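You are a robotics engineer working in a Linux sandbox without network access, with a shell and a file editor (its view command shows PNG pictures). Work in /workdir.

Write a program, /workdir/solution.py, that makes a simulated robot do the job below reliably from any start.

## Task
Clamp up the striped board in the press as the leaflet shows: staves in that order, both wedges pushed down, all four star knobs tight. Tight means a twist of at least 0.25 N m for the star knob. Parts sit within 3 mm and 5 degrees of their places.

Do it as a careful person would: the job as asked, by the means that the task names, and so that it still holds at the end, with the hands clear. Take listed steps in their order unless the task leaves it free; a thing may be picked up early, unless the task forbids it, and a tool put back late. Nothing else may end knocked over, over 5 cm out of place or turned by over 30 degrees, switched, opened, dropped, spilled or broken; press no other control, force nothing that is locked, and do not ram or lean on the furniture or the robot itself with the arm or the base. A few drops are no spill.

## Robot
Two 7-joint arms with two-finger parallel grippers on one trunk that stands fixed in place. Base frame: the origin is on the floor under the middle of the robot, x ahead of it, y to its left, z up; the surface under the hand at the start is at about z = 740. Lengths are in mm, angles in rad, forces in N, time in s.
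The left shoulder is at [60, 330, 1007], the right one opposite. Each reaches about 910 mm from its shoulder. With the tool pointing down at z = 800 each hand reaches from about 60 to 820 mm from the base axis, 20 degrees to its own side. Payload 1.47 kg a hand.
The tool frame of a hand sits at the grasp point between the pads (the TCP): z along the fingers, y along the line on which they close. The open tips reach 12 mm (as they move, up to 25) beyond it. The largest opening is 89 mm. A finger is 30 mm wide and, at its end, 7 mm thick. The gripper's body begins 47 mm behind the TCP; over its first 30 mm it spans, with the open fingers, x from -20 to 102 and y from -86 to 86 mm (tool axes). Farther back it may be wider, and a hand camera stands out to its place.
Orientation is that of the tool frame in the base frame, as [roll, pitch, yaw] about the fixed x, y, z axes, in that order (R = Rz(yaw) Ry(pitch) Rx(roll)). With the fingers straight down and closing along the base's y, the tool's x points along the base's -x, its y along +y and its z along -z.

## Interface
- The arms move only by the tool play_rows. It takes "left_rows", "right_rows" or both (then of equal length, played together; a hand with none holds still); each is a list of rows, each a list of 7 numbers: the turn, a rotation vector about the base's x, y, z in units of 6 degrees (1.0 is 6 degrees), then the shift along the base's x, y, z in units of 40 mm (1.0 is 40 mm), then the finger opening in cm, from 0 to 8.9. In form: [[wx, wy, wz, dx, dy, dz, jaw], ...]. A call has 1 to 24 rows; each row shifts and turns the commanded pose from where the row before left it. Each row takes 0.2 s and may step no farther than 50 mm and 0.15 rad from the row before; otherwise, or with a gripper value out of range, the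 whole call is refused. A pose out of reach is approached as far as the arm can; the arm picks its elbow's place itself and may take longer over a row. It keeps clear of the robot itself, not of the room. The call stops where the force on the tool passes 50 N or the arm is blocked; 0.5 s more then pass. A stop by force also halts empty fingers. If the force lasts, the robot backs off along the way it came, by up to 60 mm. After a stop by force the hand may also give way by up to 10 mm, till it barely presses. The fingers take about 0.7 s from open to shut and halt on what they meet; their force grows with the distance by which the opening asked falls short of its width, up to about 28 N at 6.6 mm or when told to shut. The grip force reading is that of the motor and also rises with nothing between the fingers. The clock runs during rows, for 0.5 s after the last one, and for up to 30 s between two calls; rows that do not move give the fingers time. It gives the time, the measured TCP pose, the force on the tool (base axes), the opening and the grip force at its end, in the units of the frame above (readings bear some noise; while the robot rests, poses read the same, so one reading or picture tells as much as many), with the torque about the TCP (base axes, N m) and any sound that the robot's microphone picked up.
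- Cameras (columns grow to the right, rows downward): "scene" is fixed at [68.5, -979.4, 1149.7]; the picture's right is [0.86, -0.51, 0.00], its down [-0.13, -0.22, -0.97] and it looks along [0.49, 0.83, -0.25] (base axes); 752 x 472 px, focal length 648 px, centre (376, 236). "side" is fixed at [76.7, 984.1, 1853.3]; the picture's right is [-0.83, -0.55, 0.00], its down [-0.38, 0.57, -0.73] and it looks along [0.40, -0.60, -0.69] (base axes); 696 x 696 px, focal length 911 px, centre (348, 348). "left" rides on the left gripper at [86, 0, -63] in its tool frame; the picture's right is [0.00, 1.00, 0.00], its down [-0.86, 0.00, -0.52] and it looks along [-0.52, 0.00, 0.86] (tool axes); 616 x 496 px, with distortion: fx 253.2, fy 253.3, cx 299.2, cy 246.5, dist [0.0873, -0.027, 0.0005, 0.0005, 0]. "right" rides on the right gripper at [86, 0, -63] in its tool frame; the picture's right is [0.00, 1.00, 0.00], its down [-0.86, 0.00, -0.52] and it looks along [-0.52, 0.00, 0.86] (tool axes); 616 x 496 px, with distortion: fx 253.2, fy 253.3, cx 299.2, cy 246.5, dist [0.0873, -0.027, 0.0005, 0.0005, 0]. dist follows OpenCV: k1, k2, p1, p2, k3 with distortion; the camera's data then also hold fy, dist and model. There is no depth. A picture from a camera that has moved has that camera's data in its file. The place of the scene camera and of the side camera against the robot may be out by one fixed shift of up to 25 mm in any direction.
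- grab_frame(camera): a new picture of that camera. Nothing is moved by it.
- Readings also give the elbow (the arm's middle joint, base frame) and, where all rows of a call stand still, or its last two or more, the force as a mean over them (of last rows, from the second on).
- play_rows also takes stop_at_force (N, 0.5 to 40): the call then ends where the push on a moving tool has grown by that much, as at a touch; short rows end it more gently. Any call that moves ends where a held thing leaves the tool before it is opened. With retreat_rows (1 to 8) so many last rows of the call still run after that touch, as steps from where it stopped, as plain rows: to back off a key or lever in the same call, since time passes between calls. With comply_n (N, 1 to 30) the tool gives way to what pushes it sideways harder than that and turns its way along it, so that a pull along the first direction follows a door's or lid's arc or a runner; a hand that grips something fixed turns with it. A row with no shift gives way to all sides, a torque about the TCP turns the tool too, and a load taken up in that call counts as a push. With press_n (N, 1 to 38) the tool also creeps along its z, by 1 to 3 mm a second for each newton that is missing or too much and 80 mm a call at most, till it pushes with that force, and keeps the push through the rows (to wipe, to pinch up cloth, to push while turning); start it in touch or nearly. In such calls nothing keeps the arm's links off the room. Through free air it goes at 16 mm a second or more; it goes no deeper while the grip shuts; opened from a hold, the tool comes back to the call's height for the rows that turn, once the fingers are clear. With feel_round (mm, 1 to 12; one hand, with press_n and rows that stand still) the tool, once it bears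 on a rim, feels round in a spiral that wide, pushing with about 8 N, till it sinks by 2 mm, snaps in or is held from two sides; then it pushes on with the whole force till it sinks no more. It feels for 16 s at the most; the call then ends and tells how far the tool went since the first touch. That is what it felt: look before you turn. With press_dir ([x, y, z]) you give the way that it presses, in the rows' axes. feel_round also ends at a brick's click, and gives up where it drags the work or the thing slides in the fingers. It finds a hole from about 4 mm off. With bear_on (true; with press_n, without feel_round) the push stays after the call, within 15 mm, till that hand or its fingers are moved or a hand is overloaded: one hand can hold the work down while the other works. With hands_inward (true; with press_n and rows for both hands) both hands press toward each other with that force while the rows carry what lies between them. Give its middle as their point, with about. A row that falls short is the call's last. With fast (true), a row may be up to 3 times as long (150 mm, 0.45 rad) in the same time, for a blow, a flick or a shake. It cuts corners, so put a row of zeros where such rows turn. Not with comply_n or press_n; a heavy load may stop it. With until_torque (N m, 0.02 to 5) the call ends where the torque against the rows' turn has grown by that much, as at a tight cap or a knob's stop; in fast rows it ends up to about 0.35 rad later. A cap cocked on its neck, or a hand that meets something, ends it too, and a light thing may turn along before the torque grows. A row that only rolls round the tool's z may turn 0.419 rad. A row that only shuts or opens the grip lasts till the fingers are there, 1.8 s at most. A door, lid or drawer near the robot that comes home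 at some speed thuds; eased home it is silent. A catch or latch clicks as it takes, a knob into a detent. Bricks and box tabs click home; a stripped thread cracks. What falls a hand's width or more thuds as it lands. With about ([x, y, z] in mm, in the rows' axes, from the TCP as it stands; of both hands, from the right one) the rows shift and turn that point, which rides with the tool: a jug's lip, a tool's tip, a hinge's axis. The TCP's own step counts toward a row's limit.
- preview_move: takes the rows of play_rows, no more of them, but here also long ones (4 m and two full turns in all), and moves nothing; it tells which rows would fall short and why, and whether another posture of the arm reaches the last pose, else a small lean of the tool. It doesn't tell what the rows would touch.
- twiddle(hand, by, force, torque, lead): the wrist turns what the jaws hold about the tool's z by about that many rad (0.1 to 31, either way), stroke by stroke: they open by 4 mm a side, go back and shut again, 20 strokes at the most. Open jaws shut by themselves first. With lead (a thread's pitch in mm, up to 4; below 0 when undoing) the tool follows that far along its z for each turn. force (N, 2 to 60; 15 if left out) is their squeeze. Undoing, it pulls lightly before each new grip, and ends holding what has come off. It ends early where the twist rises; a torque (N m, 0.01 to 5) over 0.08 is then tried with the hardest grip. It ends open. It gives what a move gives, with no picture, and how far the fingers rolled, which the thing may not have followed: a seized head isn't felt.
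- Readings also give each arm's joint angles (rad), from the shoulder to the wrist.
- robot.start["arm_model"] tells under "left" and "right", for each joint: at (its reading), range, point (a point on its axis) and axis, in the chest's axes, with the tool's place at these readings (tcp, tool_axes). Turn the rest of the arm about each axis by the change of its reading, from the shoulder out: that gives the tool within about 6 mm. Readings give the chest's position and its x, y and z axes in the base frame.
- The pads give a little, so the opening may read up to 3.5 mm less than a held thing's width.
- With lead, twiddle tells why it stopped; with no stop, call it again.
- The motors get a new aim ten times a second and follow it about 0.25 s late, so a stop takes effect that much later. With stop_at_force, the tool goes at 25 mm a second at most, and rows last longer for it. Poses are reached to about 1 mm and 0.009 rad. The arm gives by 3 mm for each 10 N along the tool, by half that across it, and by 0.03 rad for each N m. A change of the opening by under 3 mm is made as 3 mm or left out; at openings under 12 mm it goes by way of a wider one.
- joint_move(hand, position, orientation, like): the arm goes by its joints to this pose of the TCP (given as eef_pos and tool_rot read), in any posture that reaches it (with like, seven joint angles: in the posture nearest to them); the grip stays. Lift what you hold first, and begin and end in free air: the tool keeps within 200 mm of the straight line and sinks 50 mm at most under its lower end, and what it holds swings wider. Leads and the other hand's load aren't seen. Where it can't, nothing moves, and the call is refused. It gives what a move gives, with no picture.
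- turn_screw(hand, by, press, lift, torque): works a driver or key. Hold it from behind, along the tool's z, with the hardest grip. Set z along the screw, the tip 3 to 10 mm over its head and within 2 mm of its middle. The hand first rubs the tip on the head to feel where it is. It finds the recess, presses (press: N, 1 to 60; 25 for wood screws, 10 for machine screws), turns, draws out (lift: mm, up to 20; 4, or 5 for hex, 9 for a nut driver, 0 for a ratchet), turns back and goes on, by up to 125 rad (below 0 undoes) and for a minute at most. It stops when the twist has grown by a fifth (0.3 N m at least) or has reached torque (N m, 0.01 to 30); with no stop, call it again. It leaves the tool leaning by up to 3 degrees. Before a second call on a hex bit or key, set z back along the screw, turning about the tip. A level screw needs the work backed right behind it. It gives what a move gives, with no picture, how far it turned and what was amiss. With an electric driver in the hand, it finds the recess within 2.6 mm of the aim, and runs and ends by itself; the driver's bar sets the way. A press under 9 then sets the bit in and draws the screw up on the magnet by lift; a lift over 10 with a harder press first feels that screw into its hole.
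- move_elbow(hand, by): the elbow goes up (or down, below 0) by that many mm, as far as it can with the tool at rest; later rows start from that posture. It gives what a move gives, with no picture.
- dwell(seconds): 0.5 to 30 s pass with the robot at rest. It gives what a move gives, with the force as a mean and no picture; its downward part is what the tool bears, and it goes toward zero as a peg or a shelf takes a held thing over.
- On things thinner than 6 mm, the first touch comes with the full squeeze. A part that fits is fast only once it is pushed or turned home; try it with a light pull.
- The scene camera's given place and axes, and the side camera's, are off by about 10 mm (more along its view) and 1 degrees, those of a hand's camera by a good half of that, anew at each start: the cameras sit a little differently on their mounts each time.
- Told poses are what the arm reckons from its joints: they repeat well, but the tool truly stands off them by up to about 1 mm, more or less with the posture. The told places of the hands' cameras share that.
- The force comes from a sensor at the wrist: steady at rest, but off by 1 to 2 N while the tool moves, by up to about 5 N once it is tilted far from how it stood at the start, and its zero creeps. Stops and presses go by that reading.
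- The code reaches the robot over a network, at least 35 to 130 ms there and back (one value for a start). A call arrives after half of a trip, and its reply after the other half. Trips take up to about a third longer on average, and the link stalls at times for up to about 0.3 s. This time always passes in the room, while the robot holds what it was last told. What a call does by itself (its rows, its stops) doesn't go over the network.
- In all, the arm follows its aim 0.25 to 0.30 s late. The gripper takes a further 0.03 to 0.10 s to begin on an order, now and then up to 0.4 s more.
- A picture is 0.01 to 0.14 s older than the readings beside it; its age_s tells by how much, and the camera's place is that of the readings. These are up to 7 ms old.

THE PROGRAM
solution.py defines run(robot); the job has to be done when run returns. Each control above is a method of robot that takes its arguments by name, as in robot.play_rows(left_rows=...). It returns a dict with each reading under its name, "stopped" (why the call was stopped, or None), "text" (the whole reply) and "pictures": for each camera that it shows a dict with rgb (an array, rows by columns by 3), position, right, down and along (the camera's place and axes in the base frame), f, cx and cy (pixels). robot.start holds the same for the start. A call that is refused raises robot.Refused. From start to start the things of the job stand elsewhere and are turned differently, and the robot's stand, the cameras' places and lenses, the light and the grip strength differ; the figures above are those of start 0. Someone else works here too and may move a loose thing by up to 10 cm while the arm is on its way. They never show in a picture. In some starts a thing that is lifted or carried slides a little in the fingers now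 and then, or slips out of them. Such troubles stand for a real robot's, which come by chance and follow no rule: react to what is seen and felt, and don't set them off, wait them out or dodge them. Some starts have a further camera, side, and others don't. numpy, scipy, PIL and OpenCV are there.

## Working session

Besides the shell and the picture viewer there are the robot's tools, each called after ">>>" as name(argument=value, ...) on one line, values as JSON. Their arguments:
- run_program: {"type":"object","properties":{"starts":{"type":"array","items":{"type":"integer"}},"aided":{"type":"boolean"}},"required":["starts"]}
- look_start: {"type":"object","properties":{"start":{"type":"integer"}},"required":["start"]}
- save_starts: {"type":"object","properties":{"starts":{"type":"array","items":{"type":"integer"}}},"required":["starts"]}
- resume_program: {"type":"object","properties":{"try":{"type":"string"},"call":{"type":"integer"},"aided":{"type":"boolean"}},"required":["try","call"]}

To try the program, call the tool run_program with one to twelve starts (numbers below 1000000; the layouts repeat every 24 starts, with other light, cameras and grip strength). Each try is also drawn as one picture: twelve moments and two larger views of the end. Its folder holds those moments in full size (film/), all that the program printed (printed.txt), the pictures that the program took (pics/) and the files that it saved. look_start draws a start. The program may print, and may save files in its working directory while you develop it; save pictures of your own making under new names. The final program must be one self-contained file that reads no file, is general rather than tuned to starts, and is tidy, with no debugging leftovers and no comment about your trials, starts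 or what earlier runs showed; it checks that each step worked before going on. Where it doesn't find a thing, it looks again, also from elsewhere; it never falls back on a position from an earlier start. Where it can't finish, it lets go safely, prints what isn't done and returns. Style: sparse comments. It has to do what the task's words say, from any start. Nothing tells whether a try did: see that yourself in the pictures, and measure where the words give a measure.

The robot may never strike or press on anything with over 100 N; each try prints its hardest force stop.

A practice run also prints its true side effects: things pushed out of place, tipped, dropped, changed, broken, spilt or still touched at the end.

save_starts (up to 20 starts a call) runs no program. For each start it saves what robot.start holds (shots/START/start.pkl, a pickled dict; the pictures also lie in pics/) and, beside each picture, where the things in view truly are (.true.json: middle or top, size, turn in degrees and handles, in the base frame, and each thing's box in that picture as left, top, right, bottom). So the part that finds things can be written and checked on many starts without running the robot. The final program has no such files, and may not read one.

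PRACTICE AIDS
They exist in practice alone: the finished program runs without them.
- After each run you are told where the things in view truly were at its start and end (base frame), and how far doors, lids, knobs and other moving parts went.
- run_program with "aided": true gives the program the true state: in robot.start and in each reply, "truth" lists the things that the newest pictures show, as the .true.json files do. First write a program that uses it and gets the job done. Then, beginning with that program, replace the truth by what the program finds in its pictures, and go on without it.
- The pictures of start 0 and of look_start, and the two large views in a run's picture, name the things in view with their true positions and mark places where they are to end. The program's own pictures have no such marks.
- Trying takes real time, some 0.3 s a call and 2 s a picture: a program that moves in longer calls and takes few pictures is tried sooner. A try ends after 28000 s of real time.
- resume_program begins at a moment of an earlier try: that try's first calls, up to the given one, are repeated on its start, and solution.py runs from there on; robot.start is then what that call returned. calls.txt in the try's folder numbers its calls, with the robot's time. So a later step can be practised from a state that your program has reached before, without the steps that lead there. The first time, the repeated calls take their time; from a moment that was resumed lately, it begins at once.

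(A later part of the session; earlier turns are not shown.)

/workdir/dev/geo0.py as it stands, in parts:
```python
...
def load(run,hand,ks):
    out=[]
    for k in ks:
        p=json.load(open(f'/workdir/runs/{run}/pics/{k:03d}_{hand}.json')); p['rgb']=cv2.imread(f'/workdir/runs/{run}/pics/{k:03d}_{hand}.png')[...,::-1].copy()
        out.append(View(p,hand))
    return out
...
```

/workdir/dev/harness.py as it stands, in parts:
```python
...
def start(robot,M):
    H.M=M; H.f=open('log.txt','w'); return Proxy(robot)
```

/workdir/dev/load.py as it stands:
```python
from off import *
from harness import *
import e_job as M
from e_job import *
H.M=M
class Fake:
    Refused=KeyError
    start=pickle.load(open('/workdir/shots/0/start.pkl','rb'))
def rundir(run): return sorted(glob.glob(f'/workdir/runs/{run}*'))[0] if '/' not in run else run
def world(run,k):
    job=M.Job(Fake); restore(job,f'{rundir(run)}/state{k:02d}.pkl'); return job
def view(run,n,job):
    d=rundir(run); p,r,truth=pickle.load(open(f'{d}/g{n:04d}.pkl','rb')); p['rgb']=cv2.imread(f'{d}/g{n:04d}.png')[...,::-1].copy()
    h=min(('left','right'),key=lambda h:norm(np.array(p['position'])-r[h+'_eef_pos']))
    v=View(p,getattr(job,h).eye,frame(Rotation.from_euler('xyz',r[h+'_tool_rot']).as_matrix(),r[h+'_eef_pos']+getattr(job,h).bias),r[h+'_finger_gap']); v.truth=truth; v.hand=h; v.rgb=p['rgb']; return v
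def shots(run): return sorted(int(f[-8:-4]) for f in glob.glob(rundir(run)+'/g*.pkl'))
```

>>> run_program(starts=[230,231,232,233,234,235,236,237,238,239,240,241], aided=true)

```text
start 230: the program ran to its end; ended at 1735 s after 953 calls; force stops 0; side effects: none; picture: runs/024_start230/film.png
truly, at the start (base frame, mm): walnut stave middle [756.0, 400.0, 751.0], turned -90.0 degrees; ash stave middle [878.0, 486.0, 751.0], turned 42.0 degrees; padauk stave middle [731.0, 263.0, 751.0], turned 1.0 degrees; walnut stave middle [660.0, 532.0, 751.0], turned 83.0 degrees; padauk stave middle [560.0, 403.0, 751.0], turned -109.0 degrees; ash stave middle [447.0, 381.0, 751.0], turned -70.0 degrees; walnut stave middle [428.0, -67.0, 751.0], turned -17.0 degrees; yellow wedge middle [896.0, -258.0, 765.0], turned 115.0 degrees; blue clamping bar middle [497.0, 133.0, 751.0], turned 155.0 degrees; yellow wedge middle [715.0, -106.0, 765.0], turned 15.0 degrees; blue clamping bar middle [732.0, -416.0, 751.0], turned -68.0 degrees; star knob middle [646.0, -217.0, 771.0], turned -75.0 degrees; star knob middle [664.0, -285.0, 771.0], turned -75.0 degrees; star knob middle [713.0, -199.0, 771.0], turned -75.0 degrees; star knob middle [732.0, -266.0, 771.0], turned -75.0 degrees; cell cover middle [490.0, -810.0, 751.0], turned -90.0 degrees
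truly, at the end (base frame, mm): walnut stave middle [771.0, 101.0, 769.0], turned 90.0 degrees; ash stave middle [667.0, 101.0, 769.0], turned -90.0 degrees; padauk stave middle [690.0, 98.0, 769.0], turned 90.0 degrees; walnut stave middle [707.0, 100.0, 769.0], turned 90.0 degrees; padauk stave middle [724.0, 99.0, 769.0], turned -90.0 degrees; ash stave middle [747.0, 99.0, 769.0], turned 90.0 degrees; walnut stave middle [643.0, 100.0, 769.0], turned -90.0 degrees; yellow wedge middle [618.0, 141.0, 785.0], turned -90.0 degrees; blue clamping bar middle [698.0, 196.0, 791.0], turned -90.0 degrees; yellow wedge middle [618.0, 58.0, 785.0], turned -90.0 degrees; blue clamping bar middle [697.0, 6.0, 791.0], turned -90.0 degrees; star knob middle [795.0, 195.0, 813.0], turned -46.0 degrees; star knob middle [599.0, 195.0, 813.0], turned -118.0 degrees; star knob middle [795.0, 5.0, 813.0], turned 165.0 degrees; star knob middle [599.0, 5.0, 813.0], turned -72.0 degrees; cell cover middle [490.0, -810.0, 751.0], turned -90.0 degrees
done

start 231: the simulator could not run this start; take another

start 232: the program ran to its end; ended at 1587 s after 890 calls; force stops 0; side effects: none; picture: runs/024_start232/film.png
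truly, at the start (base frame, mm): walnut stave middle [706.0, 350.0, 751.0], turned -90.0 degrees; ash stave middle [780.0, 284.0, 751.0], turned 105.0 degrees; padauk stave middle [525.0, 314.0, 751.0], turned -102.0 degrees; walnut stave middle [660.0, 356.0, 751.0], turned 93.0 degrees; padauk stave middle [426.0, 338.0, 751.0], turned -102.0 degrees; ash stave middle [604.0, 350.0, 751.0], turned -90.0 degrees; walnut stave middle [618.0, -485.0, 751.0], turned 5.0 degrees; yellow wedge middle [812.0, -168.0, 765.0], turned 168.0 degrees; blue clamping bar middle [432.0, -46.0, 751.0], turned 156.0 degrees; yellow wedge middle [511.0, -297.0, 765.0], turned -46.0 degrees; blue clamping bar middle [630.0, -189.0, 751.0], turned -104.0 degrees; star knob middle [709.0, -289.0, 771.0], turned -90.0 degrees; star knob middle [709.0, -359.0, 771.0], turned -90.0 degrees; star knob middle [779.0, -289.0, 771.0], turned -90.0 degrees; star knob middle [779.0, -359.0, 771.0], turned -90.0 degrees
truly, at the end (base frame, mm): walnut stave middle [657.0, 49.0, 769.0], turned -90.0 degrees; ash stave middle [617.0, 49.0, 769.0], turned 90.0 degrees; padauk stave middle [674.0, 50.0, 769.0], turned -90.0 degrees; walnut stave middle [721.0, 49.0, 769.0], turned 90.0 degrees; padauk stave middle [640.0, 49.0, 769.0], turned -90.0 degrees; ash stave middle [697.0, 49.0, 769.0], turned -90.0 degrees; walnut stave middle [593.0, 50.0, 769.0], turned 90.0 degrees; yellow wedge middle [568.0, 93.0, 784.0], turned -90.0 degrees; blue clamping bar middle [648.0, 145.0, 791.0], turned -90.0 degrees; yellow wedge middle [568.0, 9.0, 784.0], turned -90.0 degrees; blue clamping bar middle [648.0, -45.0, 791.0], turned -90.0 degrees; star knob middle [549.0, -45.0, 813.0], turned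 126.0 degrees; star knob middle [549.0, 145.0, 813.0], turned -5.0 degrees; star knob middle [745.0, -45.0, 813.0], turned -152.0 degrees; star knob middle [745.0, 145.0, 813.0], turned -166.0 degrees; cell cover middle [440.0, -860.0, 751.0], turned -90.0 degrees
8 the wedge cannot be set in its place as it is held; done

start 233: the simulator could not run this start; take another

start 234: the program ran to its end; ended at 1605 s after 903 calls; force stops 0; side effects: none; picture: runs/024_start234/film.png
truly, at the start (base frame, mm): walnut stave middle [703.0, 387.0, 751.0], turned -95.0 degrees; ash stave middle [761.0, 430.0, 751.0], turned -87.0 degrees; padauk stave middle [493.0, 444.0, 751.0], turned -100.0 degrees; walnut stave middle [637.0, 384.0, 751.0], turned -84.0 degrees; padauk stave middle [382.0, 184.0, 751.0], turned 82.0 degrees; ash stave middle [569.0, 436.0, 751.0], turned -95.0 degrees; walnut stave middle [537.0, -406.0, 751.0], turned -6.0 degrees; yellow wedge middle [850.0, -281.0, 765.0], turned 65.0 degrees; blue clamping bar middle [407.0, -11.0, 751.0], turned 63.0 degrees; yellow wedge middle [879.0, -206.0, 765.0], turned 3.0 degrees; blue clamping bar middle [720.0, -105.0, 751.0], turned -75.0 degrees; star knob middle [658.0, -224.0, 771.0], turned -95.0 degrees; star knob middle [652.0, -294.0, 771.0], turned -95.0 degrees; star knob middle [728.0, -231.0, 771.0], turned -95.0 degrees; star knob middle [721.0, -300.0, 771.0], turned -95.0 degrees; knob holder middle [643.0, -258.0, 755.0], turned -95.0 degrees
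truly, at the end (base frame, mm): walnut stave middle [721.0, 100.0, 769.0], turned 90.0 degrees; ash stave middle [617.0, 99.0, 769.0], turned 90.0 degrees; padauk stave middle [674.0, 100.0, 769.0], turned -90.0 degrees; walnut stave middle [657.0, 100.0, 769.0], turned -90.0 degrees; padauk stave middle [640.0, 99.0, 769.0], turned -90.0 degrees; ash stave middle [697.0, 100.0, 769.0], turned -90.0 degrees; walnut stave middle [593.0, 100.0, 769.0], turned 90.0 degrees; yellow wedge middle [568.0, 59.0, 784.0], turned -90.0 degrees; blue clamping bar middle [648.0, 194.0, 791.0], turned 90.0 degrees; yellow wedge middle [568.0, 142.0, 784.0], turned -90.0 degrees; blue clamping bar middle [648.0, 5.0, 791.0], turned -90.0 degrees; star knob middle [549.0, 195.0, 813.0], turned -105.0 degrees; star knob middle [745.0, 195.0, 813.0], turned -60.0 degrees; star knob middle [549.0, 5.0, 813.0], turned 51.0 degrees; star knob middle [745.0, 5.0, 813.0], turned 175.0 degrees; cell cover middle [440.0, -810.0, 751.0], turned -90.0 degrees
5 the padauk slipped out; done

start 235: the program ran to its end; ended at 1532 s after 813 calls; force stops 0; side effects: none; picture: runs/024_start235/film.png
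truly, at the start (base frame, mm): walnut stave middle [767.0, 448.0, 751.0], turned -110.0 degrees; ash stave middle [878.0, 474.0, 751.0], turned -95.0 degrees; padauk stave middle [384.0, 437.0, 751.0], turned -79.0 degrees; walnut stave middle [668.0, 495.0, 751.0], turned -93.0 degrees; padauk stave middle [518.0, 509.0, 751.0], turned 81.0 degrees; ash stave middle [601.0, 454.0, 751.0], turned -89.0 degrees; walnut stave middle [481.0, -191.0, 751.0], turned 90.0 degrees; yellow wedge middle [623.0, -375.0, 765.0], turned -89.0 degrees; blue clamping bar middle [625.0, -36.0, 751.0], turned -87.0 degrees; yellow wedge middle [368.0, -114.0, 765.0], turned 74.0 degrees; blue clamping bar middle [685.0, -110.0, 751.0], turned -96.0 degrees; star knob middle [677.0, -194.0, 771.0], turned -88.0 degrees; star knob middle [679.0, -264.0, 771.0], turned -88.0 degrees; star knob middle [747.0, -192.0, 771.0], turned -88.0 degrees; star knob middle [749.0, -262.0, 771.0], turned -88.0 degrees; knob holder middle [666.0, -230.0, 755.0], turned -88.0 degrees
truly, at the end (base frame, mm): walnut stave middle [657.0, 150.0, 769.0], turned -90.0 degrees; ash stave middle [617.0, 149.0, 769.0], turned 90.0 degrees; padauk stave middle [640.0, 150.0, 769.0], turned -90.0 degrees; walnut stave middle [721.0, 149.0, 769.0], turned -90.0 degrees; padauk stave middle [674.0, 149.0, 769.0], turned 90.0 degrees; ash stave middle [697.0, 149.0, 769.0], turned -90.0 degrees; walnut stave middle [593.0, 150.0, 769.0], turned 90.0 degrees; yellow wedge middle [568.0, 109.0, 784.0], turned -90.0 degrees; blue clamping bar middle [648.0, 55.0, 791.0], turned -90.0 degrees; yellow wedge middle [568.0, 192.0, 784.0], turned -90.0 degrees; blue clamping bar middle [647.0, 244.0, 791.0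], turned -90.0 degrees; star knob middle [745.0, 245.0, 813.0], turned -24.0 degrees; star knob middle [549.0, 245.0, 813.0], turned -123.0 degrees; star knob middle [745.0, 55.0, 813.0], turned -58.0 degrees; star knob middle [549.0, 55.0, 813.0], turned -7.0 degrees; cell cover middle [440.0, -760.0, 751.0], turned -90.0 degrees
done

start 236: the program ran to its end; ended at 1858 s after 1026 calls; force stops 0; side effects: none; picture: runs/024_start236/film.png
truly, at the start (base frame, mm): walnut stave middle [388.0, 143.0, 751.0], turned 83.0 degrees; ash stave middle [814.0, 466.0, 751.0], turned 118.0 degrees; padauk stave middle [547.0, 408.0, 751.0], turned -89.0 degrees; walnut stave middle [671.0, 372.0, 751.0], turned -85.0 degrees; padauk stave middle [467.0, 532.0, 751.0], turned -75.0 degrees; ash stave middle [600.0, 421.0, 751.0], turned -84.0 degrees; walnut stave middle [409.0, -274.0, 751.0], turned 82.0 degrees; yellow wedge middle [916.0, -241.0, 765.0], turned -81.0 degrees; blue clamping bar middle [661.0, -81.0, 751.0], turned 93.0 degrees; yellow wedge middle [558.0, -145.0, 765.0], turned 42.0 degrees; blue clamping bar middle [719.0, -183.0, 751.0], turned -91.0 degrees; star knob middle [679.0, -282.0, 771.0], turned -107.0 degrees; star knob middle [659.0, -349.0, 771.0], turned -107.0 degrees; star knob middle [746.0, -302.0, 771.0], turned -107.0 degrees; star knob middle [726.0, -369.0, 771.0], turned -107.0 degrees; knob holder middle [657.0, -312.0, 755.0], turned -107.0 degrees
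truly, at the end (base frame, mm): walnut stave middle [657.0, 100.0, 769.0], turned 90.0 degrees; ash stave middle [617.0, 99.0, 769.0], turned 90.0 degrees; padauk stave middle [674.0, 100.0, 769.0], turned -90.0 degrees; walnut stave middle [721.0, 101.0, 769.0], turned 90.0 degrees; padauk stave middle [640.0, 99.0, 769.0], turned -90.0 degrees; ash stave middle [697.0, 100.0, 769.0], turned -90.0 degrees; walnut stave middle [593.0, 101.0, 769.0], turned 90.0 degrees; yellow wedge middle [568.0, 142.0, 784.0], turned -90.0 degrees; blue clamping bar middle [648.0, 6.0, 791.0], turned 90.0 degrees; yellow wedge middle [568.0, 59.0, 784.0], turned -90.0 degrees; blue clamping bar middle [648.0, 195.0, 791.0], turned 90.0 degrees; star knob middle [549.0, 195.0, 813.0], turned -120.0 degrees; star knob middle [745.0, 195.0, 813.0], turned 65.0 degrees; star knob middle [549.0, 5.0, 813.0], turned -13.0 degrees; star knob middle [745.0, 5.0, 813.0], turned -179.0 degrees; cell cover middle [440.0, -810.0, 751.0], turned -90.0 degrees
1 the walnut slipped out; 2 the fingers did not close on the ash; 8 the wedge cannot be set in its place as it is held; 11 the bar slipped out; 21 it found no way there; nothing moved; done

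start 237: the program ran to its end; ended at 1588 s after 942 calls; force stops 0; side effects: none; picture: runs/024_start237/film.png
truly, at the start (base frame, mm): walnut stave middle [701.0, 372.0, 751.0], turned -90.0 degrees; ash stave middle [758.0, 385.0, 751.0], turned -84.0 degrees; padauk stave middle [503.0, 525.0, 751.0], turned -64.0 degrees; walnut stave middle [658.0, 398.0, 751.0], turned -90.0 degrees; padauk stave middle [456.0, 305.0, 751.0], turned -157.0 degrees; ash stave middle [604.0, 403.0, 751.0], turned -94.0 degrees; walnut stave middle [459.0, -15.0, 751.0], turned -87.0 degrees; yellow wedge middle [462.0, -168.0, 765.0], turned -142.0 degrees; blue clamping bar middle [604.0, -76.0, 751.0], turned 76.0 degrees; yellow wedge middle [376.0, -49.0, 765.0], turned -172.0 degrees; blue clamping bar middle [662.0, -158.0, 751.0], turned -90.0 degrees; star knob middle [797.0, -250.0, 771.0], turned -104.0 degrees; star knob middle [780.0, -318.0, 771.0], turned -104.0 degrees; star knob middle [865.0, -267.0, 771.0], turned -104.0 degrees; star knob middle [848.0, -335.0, 771.0], turned -104.0 degrees; cell cover middle [440.0, -810.0, 751.0], turned -90.0 degrees
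truly, at the end (base frame, mm): walnut stave middle [721.0, 99.0, 769.0], turned -90.0 degrees; ash stave middle [697.0, 100.0, 769.0], turned -90.0 degrees; padauk stave middle [674.0, 99.0, 769.0], turned -90.0 degrees; walnut stave middle [657.0, 99.0, 769.0], turned -90.0 degrees; padauk stave middle [640.0, 100.0, 769.0], turned -90.0 degrees; ash stave middle [617.0, 100.0, 769.0], turned -90.0 degrees; walnut stave middle [593.0, 99.0, 769.0], turned -90.0 degrees; yellow wedge middle [568.0, 57.0, 784.0], turned -90.0 degrees; blue clamping bar middle [648.0, 5.0, 791.0], turned 90.0 degrees; yellow wedge middle [568.0, 141.0, 784.0], turned -90.0 degrees; blue clamping bar middle [648.0, 195.0, 791.0], turned -90.0 degrees; star knob middle [745.0, 5.0, 813.0], turned -94.0 degrees; star knob middle [549.0, 5.0, 813.0], turned 15.0 degrees; star knob middle [745.0, 195.0, 813.0], turned -116.0 degrees; star knob middle [549.0, 195.0, 813.0], turned -11.0 degrees; cell cover middle [440.0, -810.0, 751.0], turned -90.0 degrees
7 the walnut is not in its place; 9 the wedge cannot be set in its place as it is held; done

start 238: the program ran to its end; ended at 1434 s after 818 calls; force stops 0; side effects: none; picture: runs/024_start238/film.png
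truly, at the start (base frame, mm): walnut stave middle [620.0, 417.0, 751.0], turned 86.0 degrees; ash stave middle [838.0, 502.0, 751.0], turned 16.0 degrees; padauk stave middle [563.0, 433.0, 751.0], turned 92.0 degrees; walnut stave middle [678.0, 455.0, 751.0], turned -80.0 degrees; padauk stave middle [472.0, 458.0, 751.0], turned -81.0 degrees; ash stave middle [385.0, 258.0, 751.0], turned -92.0 degrees; walnut stave middle [498.0, -143.0, 751.0], turned -87.0 degrees; yellow wedge middle [421.0, -118.0, 765.0], turned -67.0 degrees; blue clamping bar middle [670.0, -32.0, 751.0], turned -89.0 degrees; yellow wedge middle [733.0, -363.0, 765.0], turned -99.0 degrees; blue clamping bar middle [689.0, -86.0, 751.0], turned -93.0 degrees; star knob middle [675.0, -162.0, 771.0], turned -90.0 degrees; star knob middle [675.0, -232.0, 771.0], turned -90.0 degrees; star knob middle [745.0, -163.0, 771.0], turned -90.0 degrees; star knob middle [745.0, -233.0, 771.0], turned -90.0 degrees; cell cover middle [440.0, -760.0, 751.0], turned -90.0 degrees
truly, at the end (base frame, mm): walnut stave middle [657.0, 149.0, 769.0], turned 90.0 degrees; ash stave middle [697.0, 149.0, 769.0], turned 90.0 degrees; padauk stave middle [674.0, 150.0, 769.0], turned 90.0 degrees; walnut stave middle [721.0, 149.0, 769.0], turned -90.0 degrees; padauk stave middle [640.0, 149.0, 769.0], turned -90.0 degrees; ash stave middle [617.0, 150.0, 769.0], turned -90.0 degrees; walnut stave middle [593.0, 151.0, 769.0], turned -90.0 degrees; yellow wedge middle [568.0, 191.0, 784.0], turned -90.0 degrees; blue clamping bar middle [647.0, 56.0, 791.0], turned -90.0 degrees; yellow wedge middle [568.0, 109.0, 784.0], turned -90.0 degrees; blue clamping bar middle [648.0, 244.0, 791.0],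 turned -90.0 degrees; star knob middle [549.0, 245.0, 813.0], turned 50.0 degrees; star knob middle [745.0, 245.0, 813.0], turned -53.0 degrees; star knob middle [745.0, 55.0, 813.0], turned 145.0 degrees; star knob middle [549.0, 55.0, 813.0], turned -22.0 degrees; cell cover middle [440.0, -760.0, 751.0], turned -90.0 degrees
4 the walnut slipped out; 12 the bar slipped out; done

start 239: the program ran to its end; ended at 1737 s after 974 calls; force stops 0; side effects: none; picture: runs/024_start239/film.png
truly, at the start (base frame, mm): walnut stave middle [728.0, 346.0, 751.0], turned 96.0 degrees; ash stave middle [838.0, 470.0, 751.0], turned -104.0 degrees; padauk stave middle [482.0, 296.0, 751.0], turned 77.0 degrees; walnut stave middle [665.0, 374.0, 751.0], turned -91.0 degrees; padauk stave middle [610.0, 438.0, 751.0], turned -94.0 degrees; ash stave middle [399.0, 267.0, 751.0], turned 95.0 degrees; walnut stave middle [364.0, -12.0, 751.0], turned 131.0 degrees; yellow wedge middle [482.0, -1.0, 765.0], turned 178.0 degrees; blue clamping bar middle [658.0, -86.0, 751.0], turned -80.0 degrees; yellow wedge middle [455.0, -178.0, 765.0], turned -147.0 degrees; blue clamping bar middle [670.0, -154.0, 751.0], turned -90.0 degrees; star knob middle [800.0, -280.0, 771.0], turned -118.0 degrees; star knob middle [767.0, -342.0, 771.0], turned -118.0 degrees; star knob middle [862.0, -313.0, 771.0], turned -118.0 degrees; star knob middle [829.0, -374.0, 771.0], turned -118.0 degrees; cell cover middle [440.0, -810.0, 751.0], turned -90.0 degrees
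truly, at the end (base frame, mm): walnut stave middle [721.0, 99.0, 769.0], turned 90.0 degrees; ash stave middle [617.0, 100.0, 769.0], turned 90.0 degrees; padauk stave middle [640.0, 101.0, 769.0], turned 90.0 degrees; walnut stave middle [657.0, 99.0, 769.0], turned -90.0 degrees; padauk stave middle [674.0, 100.0, 769.0], turned -90.0 degrees; ash stave middle [697.0, 100.0, 769.0], turned 90.0 degrees; walnut stave middle [593.0, 99.0, 769.0], turned 90.0 degrees; yellow wedge middle [568.0, 57.0, 785.0], turned -90.0 degrees; blue clamping bar middle [646.0, 195.0, 791.0], turned -90.0 degrees; yellow wedge middle [568.0, 141.0, 785.0], turned -90.0 degrees; blue clamping bar middle [648.0, 5.0, 791.0], turned -90.0 degrees; star knob middle [549.0, 195.0, 813.0], turned -30.0 degrees; star knob middle [549.0, 5.0, 813.0], turned -56.0 degrees; star knob middle [745.0, 195.0, 813.0], turned -125.0 degrees; star knob middle [745.0, 5.0, 813.0], turned -121.0 degrees; cell cover middle [440.0, -810.0, 751.0], turned -90.0 degrees
4 the walnut slipped out; 4 the stave came down on something; 11 the bar slipped out; done

start 240: the program ran to its end; ended at 1817 s after 1007 calls; force stops 0; side effects: none; picture: runs/024_start240/film.png
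truly, at the start (base frame, mm): walnut stave middle [709.0, 430.0, 751.0], turned -97.0 degrees; ash stave middle [863.0, 462.0, 751.0], turned 91.0 degrees; padauk stave middle [546.0, 383.0, 751.0], turned -95.0 degrees; walnut stave middle [659.0, 419.0, 751.0], turned -89.0 degrees; padauk stave middle [400.0, 230.0, 751.0], turned 128.0 degrees; ash stave middle [607.0, 395.0, 751.0], turned 92.0 degrees; walnut stave middle [641.0, -76.0, 751.0], turned 7.0 degrees; yellow wedge middle [738.0, -370.0, 765.0], turned 172.0 degrees; blue clamping bar middle [393.0, -9.0, 751.0], turned 59.0 degrees; yellow wedge middle [676.0, -412.0, 765.0], turned 103.0 degrees; blue clamping bar middle [379.0, -221.0, 751.0], turned 5.0 degrees; star knob middle [677.0, -230.0, 771.0], turned -93.0 degrees; star knob middle [673.0, -300.0, 771.0], turned -93.0 degrees; star knob middle [747.0, -233.0, 771.0], turned -93.0 degrees; star knob middle [743.0, -303.0, 771.0], turned -93.0 degrees; cell cover middle [440.0, -810.0, 751.0], turned -90.0 degrees
truly, at the end (base frame, mm): walnut stave middle [721.0, 98.0, 769.0], turned -90.0 degrees; ash stave middle [617.0, 100.0, 769.0], turned 90.0 degrees; padauk stave middle [674.0, 100.0, 769.0], turned -90.0 degrees; walnut stave middle [657.0, 99.0, 769.0], turned -90.0 degrees; padauk stave middle [640.0, 99.0, 769.0], turned 90.0 degrees; ash stave middle [697.0, 100.0, 769.0], turned 90.0 degrees; walnut stave middle [593.0, 99.0, 769.0], turned 90.0 degrees; yellow wedge middle [568.0, 59.0, 784.0], turned -90.0 degrees; blue clamping bar middle [647.0, 5.0, 791.0], turned -90.0 degrees; yellow wedge middle [568.0, 143.0, 785.0], turned -90.0 degrees; blue clamping bar middle [648.0, 195.0, 791.0], turned 90.0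 degrees; star knob middle [549.0, 195.0, 813.0], turned 51.0 degrees; star knob middle [745.0, 195.0, 813.0], turned 85.0 degrees; star knob middle [745.0, 5.0, 813.0], turned -74.0 degrees; star knob middle [549.0, 5.0, 813.0], turned -137.0 degrees; cell cover middle [440.0, -810.0, 751.0], turned -90.0 degrees
2 the stave came down on something; 2 the fingers did not close on the ash; 8 the wedge cannot be set in its place as it is held; 21 it found no way there; nothing moved; done

start 241: the program ran to its end; ended at 1654 s after 939 calls; force stops 0; side effects: none; picture: runs/024_start241/film.png
truly, at the start (base frame, mm): walnut stave middle [717.0, 355.0, 751.0], turned -100.0 degrees; ash stave middle [800.0, 278.0, 751.0], turned -78.0 degrees; padauk stave middle [551.0, 350.0, 751.0], turned -90.0 degrees; walnut stave middle [648.0, 358.0, 751.0], turned -89.0 degrees; padauk stave middle [393.0, 165.0, 751.0], turned 57.0 degrees; ash stave middle [600.0, 416.0, 751.0], turned -86.0 degrees; walnut stave middle [439.0, -277.0, 751.0], turned 77.0 degrees; yellow wedge middle [802.0, -434.0, 765.0], turned -130.0 degrees; blue clamping bar middle [703.0, -159.0, 751.0], turned 131.0 degrees; yellow wedge middle [914.0, -245.0, 765.0], turned 151.0 degrees; blue clamping bar middle [383.0, -24.0, 751.0], turned 66.0 degrees; star knob middle [641.0, -327.0, 771.0], turned -80.0 degrees; star knob middle [653.0, -396.0, 771.0], turned -80.0 degrees; star knob middle [710.0, -315.0, 771.0], turned -80.0 degrees; star knob middle [722.0, -384.0, 771.0], turned -80.0 degrees; cell cover middle [440.0, -860.0, 751.0], turned -90.0 degrees
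truly, at the end (base frame, mm): walnut stave middle [721.0, 50.0, 769.0], turned 90.0 degrees; ash stave middle [617.0, 50.0, 769.0], turned 90.0 degrees; padauk stave middle [674.0, 50.0, 769.0], turned -90.0 degrees; walnut stave middle [657.0, 49.0, 769.0], turned -90.0 degrees; padauk stave middle [640.0, 49.0, 769.0], turned 90.0 degrees; ash stave middle [697.0, 49.0, 769.0], turned -90.0 degrees; walnut stave middle [593.0, 51.0, 769.0], turned 90.0 degrees; yellow wedge middle [568.0, 9.0, 784.0], turned -90.0 degrees; blue clamping bar middle [647.0, -45.0, 791.0], turned 90.0 degrees; yellow wedge middle [568.0, 92.0, 784.0], turned -90.0 degrees; blue clamping bar middle [648.0, 145.0, 791.0], turned 90.0 degrees; star knob middle [549.0, 145.0, 813.0], turned 98.0 degrees; star knob middle [745.0, 145.0, 813.0], turned 144.0 degrees; star knob middle [745.0, -45.0, 813.0], turned -83.0 degrees; star knob middle [549.0, -45.0, 813.0], turned -32.0 degrees; cell cover middle [440.0, -860.0, 751.0], turned -90.0 degrees
6 the fingers met something on their way down; 9 the wedge cannot be set in its place as it is held; 19 the knob slipped out; 21 the knob slipped out; done
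```

```bash
cd /workdir; for d in runs/024*; do [ -f $d/log.txt ] || continue; echo -n "$(basename $d) "; awk '$3=="STEP"{if(last)printf "%s ",last; last=""; k=$4} $3=="stroke"{last=k":"$5"@"$6} END{print last}' $d/log.txt; done; grep -B8 -A6 'found no way' runs/024_start236/log.txt | sed 's/  */ /g' | cut -c1-220;  grep -h 'confirm wedge' runs/024*/log.txt | awk '{print $5,$6,$NF}' | tr '\n' '|'
```

```text
024_start230 14:-0.03@73.80 16:0.24@72.64 17:0.46@72.49 18:0.69@72.69 20:0.03@73.80 22:0.22@72.72 23:0.46@72.79 24:0.46@72.65 
024_start231 
024_start232 14:0.04@73.80 16:0.25@72.67 17:0.46@72.77 18:0.54@72.68 20:0.02@73.80 22:0.24@72.64 23:0.52@72.80 24:0.58@72.69 
024_start233 
024_start234 14:0.03@73.80 16:0.23@72.68 17:0.51@72.81 18:0.58@72.67 20:0.02@73.80 22:0.26@72.63 23:0.49@72.75 24:0.47@72.63 
024_start235 14:0.01@73.80 16:0.23@72.64 17:0.47@72.82 18:0.57@72.69 20:-0.03@73.80 22:0.23@72.64 23:0.50@72.78 24:0.47@72.64 
024_start236 14:0.01@73.80 16:0.24@72.65 17:0.51@72.78 18:0.55@72.69 20:0.03@73.80 22:0.25@72.64 23:0.46@72.80 24:0.52@72.65 
024_start237 14:0.03@73.80 16:0.25@72.55 17:0.47@72.77 18:0.53@72.68 20:0.02@73.80 22:0.29@72.64 23:0.50@72.58 24:0.49@72.64 
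024_start238 14:0.02@73.80 16:0.24@72.55 17:0.47@72.78 18:0.53@72.68 20:0.03@73.80 22:0.25@72.53 23:0.50@72.84 24:0.54@72.64 
024_start239 14:0.03@73.80 16:0.28@72.65 17:0.48@72.46 18:0.46@72.54 20:0.03@73.80 22:0.27@72.62 23:0.46@72.80 24:0.46@72.61 
024_start240 14:-0.01@73.80 16:0.23@72.64 17:0.50@72.46 18:0.51@72.64 20:0.05@73.80 22:0.25@72.62 23:0.56@72.77 24:0.47@72.69 
024_start241 14:0.04@73.80 16:0.26@72.70 17:0.48@72.83 18:0.50@72.69 20:0.02@73.80 22:0.23@72.63 23:0.47@72.83 24:0.47@72.68 
 890 1572.7 travel right 860.50 0.15 <740.7 190.7 860.5 y40.8 t55.1>
 891 1573.9 . r 2 <650.3 -348.1 860.5 y-6.4 t55.1> F [ 0.6 1.2 -0.7] T -0.09 -0.06 -0.14 g 36.9 
 892 1575.3 . r 0 <650.7 -348.7 859.8 y-6.4 t55.1> F [ 0.8 1.5 -0.5] T -0.11 -0.01 -0.18 g 36.9 {'hand': 'right', 'by': 300} 
 893 1579.7 . r 20 <690.9 153.4 860.7 y40.9 t55.1> F [ 0.8 1.5 -0.7] T -0.09 0.00 -0.09 g 36.9 right hand out of reach, approached as far as the arm can: row 18 (row 18: joint 3 at its end (1 is at the shoulder); short b
 894 1580.7 . r 2 <692.6 154.1 860.5 y40.8 t55.1> F [ 0.9 1.2 -0.8] T -0.06 -0.02 -0.05 g 36.9 right hand out of reach, approached as far as the arm can: row 1 (row 1: joint 3 at its end (1 is at the shoulder); short by 
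 894 1580.7 travel right 1000.00 0 <410.0 -610.1 1000.0 y-34.4 t0.0>
 895 1581.7 . r 5 <692.7 153.9 866.5 y40.9 t55.6> F [ 1. 0.9 -0.3] T -0.07 0.03 -0.02 g 36.9 right hand out of reach, approached as far as the arm can: row 1 (row 1: joint 3 at its end (1 is at the shoulder); short by 21
 896 1587.2 . r 22 <409.1 -610.4 1001.1 y-34.3 t0.4> F [ 0.2 1. -0.1] T -0.14 0.04 -0.01 g 36.9 
 896 1587.2 TROUBLE it found no way there; nothing moved
 896 1587.2 STEP 21 put on a back knob
 896 1587.2 travel right 1000.00 0 <427.0 54.6 829.5 y60.8 t55.1>
 897 1588.7 . r 0 <409.2 -610.3 1001.2 y-34.3 t0.4> F [0.2 1. 0. ] T -0.14 0.04 -0.01 g 36.9 {'hand': 'right', 'by': 300} 
 898 1594.0 . r 23 <426.8 53.6 829.2 y60.9 t55.2> F [ 1.2 1.1 -0.7] T -0.05 0.04 0.03 g 36.9 
 899 1595.0 . r 1 <426.5 53.7 829.5 y60.8 t55.2> F [ 1.2 1.3 -0.5] T -0.08 0.05 0.02 g 36.9 
 900 1595.0 . grab right
0.62 0.84 0.01|0.84 0.88 0.01|0.56 0.86 0.01|0.53 0.81 0.00|0.49 0.82 0.01|0.64 0.81 0.00|0.67 0.87 0.01|0.80 0.85 0.01|0.76 0.81 0.01|0.74 0.76 0.01|0.47 0.90 0.01|0.46 0.87 0.01|0.48 0.86 0.01|0.58 0.87 0.01|0.61 0.92 0.01|0.56 0.91 0.01|0.66 0.87 0.00|0.81 0.84 0.01|0.58 0.82 0.00|0.84 0.83 0.01|
```

View /workdir/runs/024_start236/film.png

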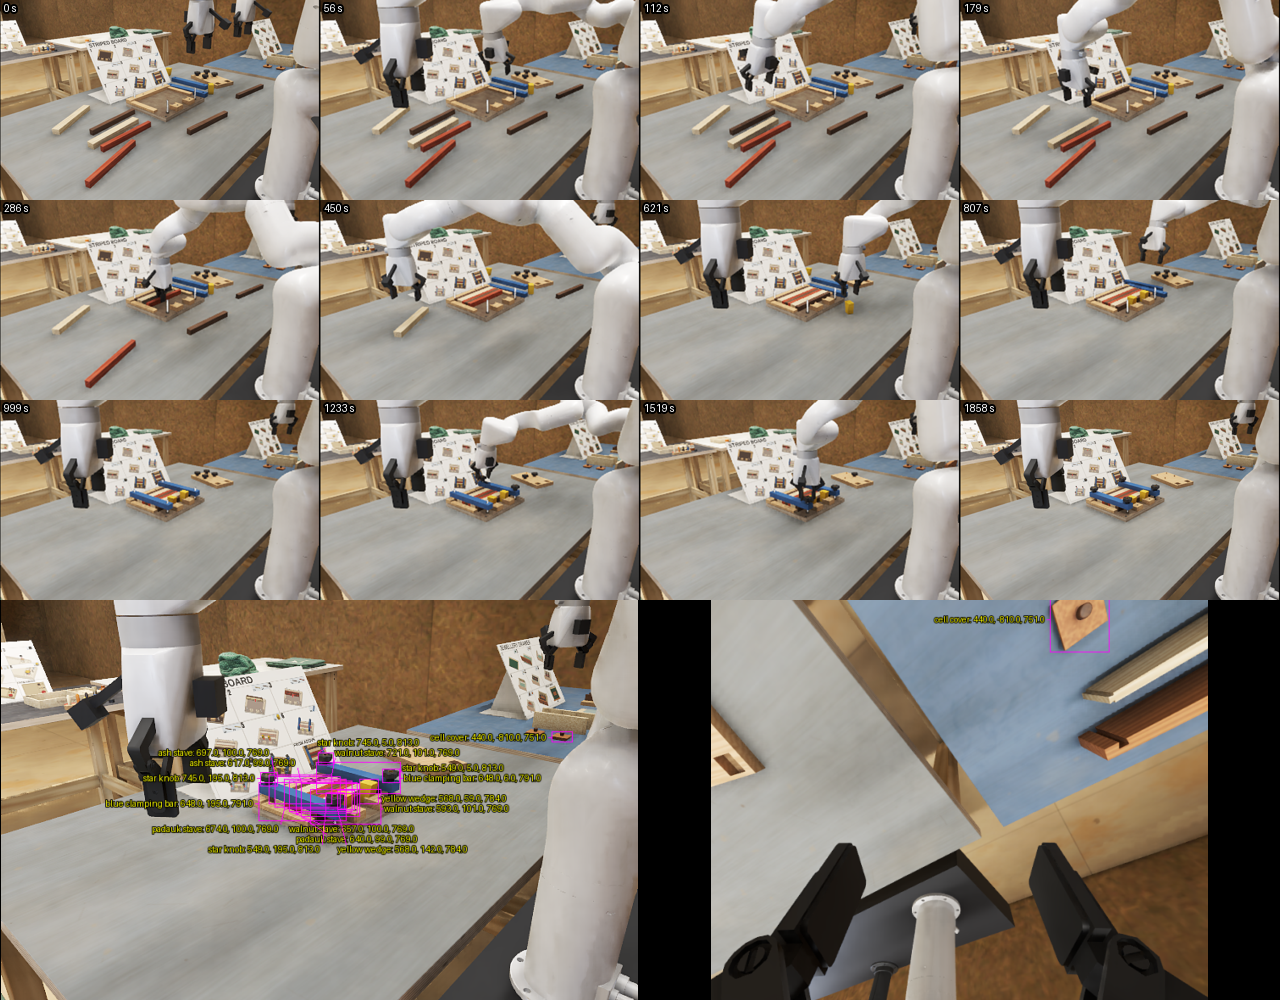

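```bash
cd /workdir; for s in 236 240; do awk '/STEP 21/{f=1} /TROUBLE/{if(f)exit} f' runs/024_start$s/log.txt | grep -v -e update -e settle -e ' view ' | sed 's/  */ /g; s/F \[[^]]*\] T [-0-9. ]* g/g/; s/right hand out of reach, approached as far as the arm can//' | cut -c1-170 | head -24; done; cd dev; python - <<'EOF'
from load import *
for run,lo in (('024_start236',860),('024_start240',850)):
    for n in shots(run):
        if lo<n<lo+70:
            p,r,t=pickle.load(open(f'{rundir(run)}/g{n:04d}.pkl','rb')); print(n,np.array(r['right_joint angles']),r['right_elbow'],r['right_eef_pos'])
print(Fake.start['arm_model']['right']['range'])
EOF
```

```text
 879 1550.4 STEP 21 put on a back knob
 879 1550.4 plan right knob True 7.69 <658.4 -348.9 771.0 | 0.0 0.0 13.5> <652.2 -348.2 790.2 y-6.5 t55.0> 58.00 <745.3 194.7 828.0 | 0.0 0.0 -0.0>
 879 1550.4 travel left 1000.00 0 <410.0 609.9 1000.0 y34.4 t0.0>
 880 1556.7 . l 24 <428.1 554.5 999.5 y12.4 t0.3> g 88.7 
 881 1558.2 . l 4 <409.5 609.1 999.1 y34.2 t0.3> g 88.7 
 881 1558.2 travel right 1000.00 0 <623.7 -344.9 872.2 y-6.5 t55.0>
 882 1562.2 . r 14 <623.3 -344.8 872.3 y-7.0 t55.1> g 88.3 
 883 1563.2 . r 1 <623.5 -344.8 872.5 y-6.9 t55.1> g 88.3 
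 884 1563.2 . grab right
 885 1565.0 . r 2 <650.3 -348.5 840.8 y-7.0 t55.1> g 57.6 
 886 1566.2 . r 2 <650.0 -348.3 824.9 y-7.0 t55.1> g 57.6 
 887 1567.1 . r 1 <650.8 -348.3 824.5 y-6.4 t55.1> g 57.6 
 888 1569.3 . r 7 <650.8 -348.7 789.6 y-6.5 t55.1> g 57.6 {'stop_at_force': 6} 
 889 1571.3 . r 1 <650.8 -348.6 789.5 y-6.4 t55.1> g 36.9 
 889 1571.3 gap 36.90 38.00
 890 1572.7 . r 3 <650.5 -348.5 819.8 y-6.4 t55.1> g 36.9 
 890 1572.7 travel right 860.50 0.15 <740.7 190.7 860.5 y40.8 t55.1>
 891 1573.9 . r 2 <650.3 -348.1 860.5 y-6.4 t55.1> g 36.9 
 892 1575.3 . r 0 <650.7 -348.7 859.8 y-6.4 t55.1> g 36.9 {'hand': 'right', 'by': 300} 
 893 1579.7 . r 20 <690.9 153.4 860.7 y40.9 t55.1> g 36.9 : row 18 (row 18: joint 3 at its end (1 is at the shoulder); short by 30.0 mm and 0.0 rad)
 894 1580.7 . r 2 <692.6 154.1 860.5 y40.8 t55.1> g 36.9 : row 1 (row 1: joint 3 at its end (1 is at the shoulder); short by 29.0 mm and 0.0 rad)
 894 1580.7 travel right 1000.00 0 <410.0 -610.1 1000.0 y-34.4 t0.0>
 895 1581.7 . r 5 <692.7 153.9 866.5 y40.9 t55.6> g 36.9 : row 1 (row 1: joint 3 at its end (1 is at the shoulder); short by 21.0 mm and 0.0 rad)
 896 1587.2 . r 22 <409.1 -610.4 1001.1 y-34.3 t0.4> g 36.9 
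 843 1479.7 STEP 21 put on a back knob
 843 1479.7 plan right knob True 7.74 <673.6 -299.9 771.0 | 0.0 0.0 27.4> <667.3 -300.7 790.2 y7.4 t55.0> 58.00 <745.4 195.2 828.0 | 0.0 0.0 -0.0>
 843 1479.7 travel left 1000.00 0 <410.0 609.9 1000.0 y34.4 t0.0>
 844 1486.1 . l 24 <427.7 555.7 999.7 y12.4 t0.1> g 88.8 
 845 1487.7 . l 4 <409.2 609.2 999.4 y34.2 t0.1> g 88.8 
 845 1487.7 travel right 1000.00 0 <638.9 -304.4 872.2 y7.4 t55.0>
 846 1492.7 . r 15 <639.1 -303.9 873.4 y7.2 t55.0> g 88.3 
 847 1494.5 . r 1 <639.1 -303.6 872.7 y7.4 t55.0> g 88.3 
 848 1494.5 . grab right
 849 1496.3 . r 2 <666.8 -299.1 840.6 y7.4 t55.0> g 57.5 
 850 1497.5 . r 2 <666.5 -298.7 824.9 y7.4 t55.0> g 57.5 
 851 1498.5 . r 1 <666.4 -300.5 823.9 y7.4 t55.0> g 57.5 
 852 1500.7 . r 7 <666.6 -300.9 789.8 y7.4 t55.0> g 57.5 {'stop_at_force': 6} 
 853 1502.4 . r 1 <666.3 -300.6 789.6 y7.2 t55.0> g 36.7 
 853 1502.4 gap 36.70 38.00
 854 1503.9 . r 3 <666.6 -300.5 820.1 y7.2 t55.0> g 36.7 
 854 1503.9 travel right 860.60 0.15 <740.5 191.0 860.6 y40.1 t55.0>
 855 1505.1 . r 2 <666.4 -300.5 860.3 y7.2 t55.0> g 36.7 
 856 1506.6 . r 0 <666.3 -300.6 860.2 y7.2 t55.0> g 36.7 {'hand': 'right', 'by': 300} 
 857 1510.4 . r 19 <636.1 97.1 859.7 y39.0 t54.6> g 36.7 : row 14 (row 14: joint 1 at its end (1 is at the shoulder); short by 16.0 mm and 0.017 rad)
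 858 1511.4 . r 4 <636.1 97.0 860.7 y39.2 t54.6> g 36.7 : row 1 (row 1: joint 1 at its end (1 is at the shoulder); short by 35.0 mm and 0.0 rad)
 858 1511.4 travel right 1000.00 0 <410.0 -610.1 1000.0 y-34.4 t0.0>
 859 1512.6 . r 5 <636.8 96.2 888.4 y39.2 t54.6> g 36.7 : row 2 (row 2: joint 1 at its end (1 is at the shoulder); short by 28.0 mm and 0.0 rad)
 860 1513.7 . r 0 <636.8 96.2 888.0 y39.0 t54.6> g 36.7 {'hand': 'right', 'by': 300} 
879 [-0.4 -0.1 -0.2  2.1 -0.   1.2 -0.1] [75.0, -350.0, 1303.9] [409.8, -610.1, 1000.4]
884 [-2.4 -0.5  2.3  2.5 -0.2 -0.7  0.5] [212.9, -237.0, 1244.9] [623.5, -344.8, 872.5]
900 [-1.6 -0.9  2.1  2.4 -0.7 -1.2  0.8] [122.1, -87.0, 1167.0] [426.5, 53.7, 829.5]
913 [ 0.3  0.1  0.5  2.1  0.3  0.9 -1.5] [131.1, -286.0, 1293.0] [401.2, 29.8, 910.4]
916 [ 0.4  0.   0.5  2.3 -0.   0.6  0. ] [96.2, -292.0, 1299.9] [401.1, 30.4, 910.4]
919 [ 0.5  0.1  0.4  2.1 -0.4  0.9  1.6] [123.1, -273.0, 1292.0] [401.3, 30.4, 910.1]
924 [-0.1 -0.1 -0.6  2.  -0.1  1.2 -0. ] [69.0, -360.0, 1302.9] [408.1, -610.8, 1000.3]
865 [ 1.9  0.5 -1.1  2.4  2.5  0.7 -2.3] [50.9, -160.1, 1250.9] [426.3, 55.2, 828.9]
880 [ 0.3  0.1  0.5  2.1  0.3  0.9 -1.5] [132.9, -286.1, 1291.9] [401.6, 30.2, 909.7]
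883 [ 0.4 -0.   0.5  2.3  0.   0.6 -0. ] [95.0, -291.8, 1300.1] [400.9, 30.1, 909.9]
886 [ 0.5  0.1  0.4  2.1 -0.4  0.9  1.6] [123.1, -272.1, 1292.0] [401.0, 30.4, 909.6]
891 [-0.1 -0.1 -0.6  2.1 -0.1  1.2 -0. ] [67.1, -360.0, 1303.0] [408.1, -610.3, 1000.1]
904 [-0.1 -0.1 -0.6  2.1 -0.1  1.2 -0. ] [67.1, -360.0, 1303.0] [408.1, -610.3, 1000.1]
913 [-0.1 -0.1 -0.6  2.1 -0.1  1.2 -0. ] [67.1, -360.0, 1303.0] [408.1, -610.3, 1000.1]
[[-3.05433, 3.05433], [-2.02458, 2.05949], [-3.05433, 3.05433], [-0.05236, 3.15905], [-3.05433, 3.05433], [-1.65806, 3.10669], [-3.05433, 3.05433]]
```

```bash
cd /workdir; sed -n 1,150p src/d_plan.py
```

```text
from c_arm import *
# ---------------------------------------------------------------- planning

def clearance(poses, shape, things):
    """For each pose of the shape, its least distance from the things and the table, up to 20 mm."""
    boxes = np.asarray(poses)[:, None] @ shape.box_poses
    turns, centres, halves = boxes[..., :3, :3], boxes[..., :3, 3], shape.box_halves
    least = np.minimum((centres[..., 2] - (abs(turns[..., 2, :]) * halves).sum(-1)).min(1) - TABLE, 20)
    for thing in things:
        for box, half in zip(thing.pose @ thing.kind.shape.box_poses, thing.kind.shape.box_halves):
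            offset = (centres - box[:3, 3]) @ box[:3, :3]
            extent = (abs(box[:3, :3].T @ turns) @ halves[..., None])[..., 0]
            n, m = np.nonzero((abs(offset) - half - extent).max(-1) < 20)
            if len(n):
                own = np.swapaxes(box[:3, :3].T @ turns[n, m], 1, 2)
                crossed = np.cross(own[:, :, None], np.eye(3)).reshape(-1, 9, 3)
                crossed /= norm(crossed, axis=2, keepdims=True) + 1e-6
                axes = np.concatenate([np.broadcast_to(np.eye(3), own.shape), own, crossed], 1)
                gaps = (abs(axes @ offset[n, m][..., None]) - abs(axes @ np.swapaxes(own, 1, 2)) @ halves[m][..., None])[..., 0]
                np.minimum.at(least, n, (gaps - abs(axes) @ half).max(1))
    return least


TILTS = rad(np.array([0, 4, 8, 12, 16, 20, 25, 30, 35, 40, 45, 50, 55]))
PAD_X, PAD_BACK = (a.ravel() for a in np.meshgrid(np.linspace(-15, 15, 16), np.linspace(0, 40, 21)))


def grasp(kind, up, closing, tilt, depth, offset=0.0):
    """A tool pose in the thing's frame, with the pads' lowest corner at a depth under the thing's top."""
    ahead = np.cross(up, closing)
    z = np.sin(tilt) * ahead - np.cos(tilt) * up
    pad_z = finger_reach(grip_width(kind, closing)) - PAD_BACK
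    low, forward = pad_z * np.cos(tilt) - PAD_X * np.sin(tilt), pad_z * np.sin(tilt) + PAD_X * np.cos(tilt)
    under = low - low.max() + depth
    middle = forward[(under >= 0) & (under <= 12)].mean()
    origin = up * (abs(up) @ kind.half - depth + low.max()) + ahead * (offset - middle)
    return frame(np.array([np.cross(closing, z), closing, z]).T, origin)


def grip_width(kind, closing):
    return 38.0 if kind is KNOB else 2 * abs(closing) @ kind.half


def square_grasps(kind, pose):
    """Grasps of an upright thing: (tool poses in its frame, widths, costs)."""
    up, long = np.eye(3)[2] * np.sign(pose[2, 2]), kind.long
    closings = circle(0, 0, 0, 1, 36) if kind is KNOB else circle(0, 0, 0, 1, 4)[1::2]
    depths = {8: 2, 13: 0.6, 18: 0} if long else {12: 3, 18: 0} if kind is KNOB else {22: 0}
    poses, widths, costs = [], [], []
    for closing in closings:
        for tilt in TILTS:
            for depth, depth_cost in depths.items():
                for offset in (-70, -50, -25, 0, 8, 16, 24, 40, 60) if long else (0,):
                    G = grasp(kind, up, closing, tilt, depth + 4 * np.sin(tilt) * long * (depth < 18), offset)
                    cost = 7 * tilt + depth_cost + 0.05 * abs(offset)
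                    if long:
                        end = apply(inv(G @ CAMERA), np.cross(up, closing) * kind.half[0] + up * 11)
                        cost += 5 * ramp(-end[1] / max(end[2], 1), 0.72, 0.9)
                    poses.append(G), widths.append(grip_width(kind, closing)), costs.append(cost)
    return np.array(poses), np.array(widths), np.array(costs)


def turning_grasps(kind, pose):
    """Grasps of a toppled thing, with the tilts that a quarter turn in the fingers calls for."""
    vertical, (x, y, z) = pose[2, :3], np.eye(3)
    up = levelled(pose)[2, :3].round()
    if kind.long:
        sides = product((z, -z), (y, -y)) if up[0] else [(up, z), (up, -z)]
        choices = product(sides, (-20, -15, 0), (13, 17), (-30, 0, 30))
    else:
        closings, depths = ([x, -x] if up[1] else [y, -y]), (14, 19, 24)
        if kind is KNOB and vertical[2] < -0.95:
            closings, depths = circle(0, 0, 0, 1, 12), (19,)
        elif kind is KNOB:
            across = np.cross(vertical, z) / norm(vertical[:2])
            up, closings, depths = vertical, [across, -across], (24, 29)
        choices = product(product([up], closings), (-20, -15, 0, 15, 30, 45, 70), depths, (-10, -5, 0, 5, 10))
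    poses, widths, costs = [], [], []
    for (up, closing), tilt, depth, offset in choices:
        middle = 5 * np.cross(up, closing)[2] * (kind is KNOB)
        poses.append(grasp(kind, up, closing, rad(tilt), depth, middle + offset)), widths.append(grip_width(kind, closing))
        costs.append(abs(tilt + 20) / 40 + abs(offset) / kind.half[0] * 3 - depth / 8)
    return np.array(poses), np.array(widths), np.array(costs)


def rough_grasps(kind, pose):
    """Grasps with level fingers round a thing that lies askew, good only for lifting it to the table."""
    poses, widths, costs = [], [], []
    for yaw in heading(pose[:3, 0]) + rad(np.arange(0, 360, 180 if kind.long else 20)):
        for offset in range(-60, 61, 15) if kind.long else (-6, 0, 6):
            level = flat(*pose[:3, 3], yaw) @ flat(offset, 0, offset * pose[2, 0] * np.cos(yaw - heading(pose[:3, 0])) * kind.long)
            points = apply(inv(flat(*pose[:3, 3], yaw)) @ pose, kind.corners * (not kind.long, 1, 1))
            low, high = points.min(0), points.max(0)
            box = Kind(kind.name, kind.shape, (high - low) / 2)
            for tilt, share in product(rad(np.array((0, 20, 40))), (0.55, 0.8)):
                G = grasp(box, np.eye(3)[2], np.eye(3)[1], tilt, min(share * (high - low)[2] + 2, 32))
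                poses.append(inv(pose) @ level @ frame(p=(low + high) / 2) @ G), widths.append((high - low)[1])
                costs.append(3 * tilt + abs(offset) * (0.04 if kind.long else 0.2) - 6 * share + widths[-1] / 5)
    return np.array(poses), np.array(widths), np.array(costs)


def strain(arm, tools):
    """The cost of working at these tool poses, for being near the arm's limits."""
    cost = 0.12 * np.maximum(arm.stretch(tools) - 615, 0) + 3 * np.maximum(abs(arm.twist(tools)) - 2, 0)
    aside = abs(wrap(heading(tools[..., :3, 2]) - arm.bearing(tools))) * ramp(tools[..., 2, 2], -0.75, -0.4)
    return np.where(arm.reaches(tools), cost + 3 * aside ** 2, np.inf)


def crowding(tools, opening, things):
    room = clearance(tools, hand_shape(opening), things)
    return np.where(room > 1.2, 2 * np.maximum(3.5 - room, 0), np.inf)


class Picks:
    """The ways in which an arm can take hold of a thing, each with the opening to come down with."""

    def __init__(self, arm, thing, others, rough=False):
        self.arm, self.thing, self.others, self.rough = arm, thing, others, rough
        poses, widths, costs = (rough_grasps if rough else turning_grasps if thing.toppled else square_grasps)(thing.kind, thing.pose)
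        costs = costs + strain(arm, thing.pose @ poses)
        ok = np.isfinite(costs)
        poses, widths, costs = poses[ok], widths[ok], costs[ok]
        extra, openings = np.full(len(costs), np.inf), np.zeros(len(costs))
        for width in set(np.ceil(widths / 2) * 2):
            for play, play_cost in ((20, 0), (12, 0.7), (7, 2.5)):
                i = np.flatnonzero((np.ceil(widths / 2) * 2 == width) & (extra > play_cost))
                if len(i):
                    cost = crowding(thing.pose @ poses[i], width + play, others) + play_cost
                    better = cost < extra[i]
                    extra[i[better]], openings[i[better]] = cost[better], width + play
        ok = np.isfinite(extra)
        self.poses, self.widths, self.openings, self.costs = poses[ok], widths[ok], openings[ok], (costs + extra)[ok]

    def plan(self, goals):
        """The cheapest pick that also sets the thing on one of the goals, which are (pose, cost), or None."""
        best = best_put(self.arm, self.thing.kind, self.poses, self.widths, self.costs, goals, self.others)
        if best:
            cost, i, goal = best
            return Plan(self, cost, i, goals)


def best_put(arm, kind, holds, widths, costs, goals, others):
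    """Of the holds (tool poses in the thing's frame) and the goals, the best pair: (cost, hold's index, thing's pose)."""
    if not len(holds):
        return None
    poses = np.array([pose @ twin for pose, _ in goals for twin in kind.twins])
    tools = poses[:, None] @ holds
    total = np.repeat([cost for _, cost in goals], len(kind.twins))[:, None] + costs + strain(arm, tools)
    if kind is KNOB:
        total -= 0.3 * arm.twist(tools)
```

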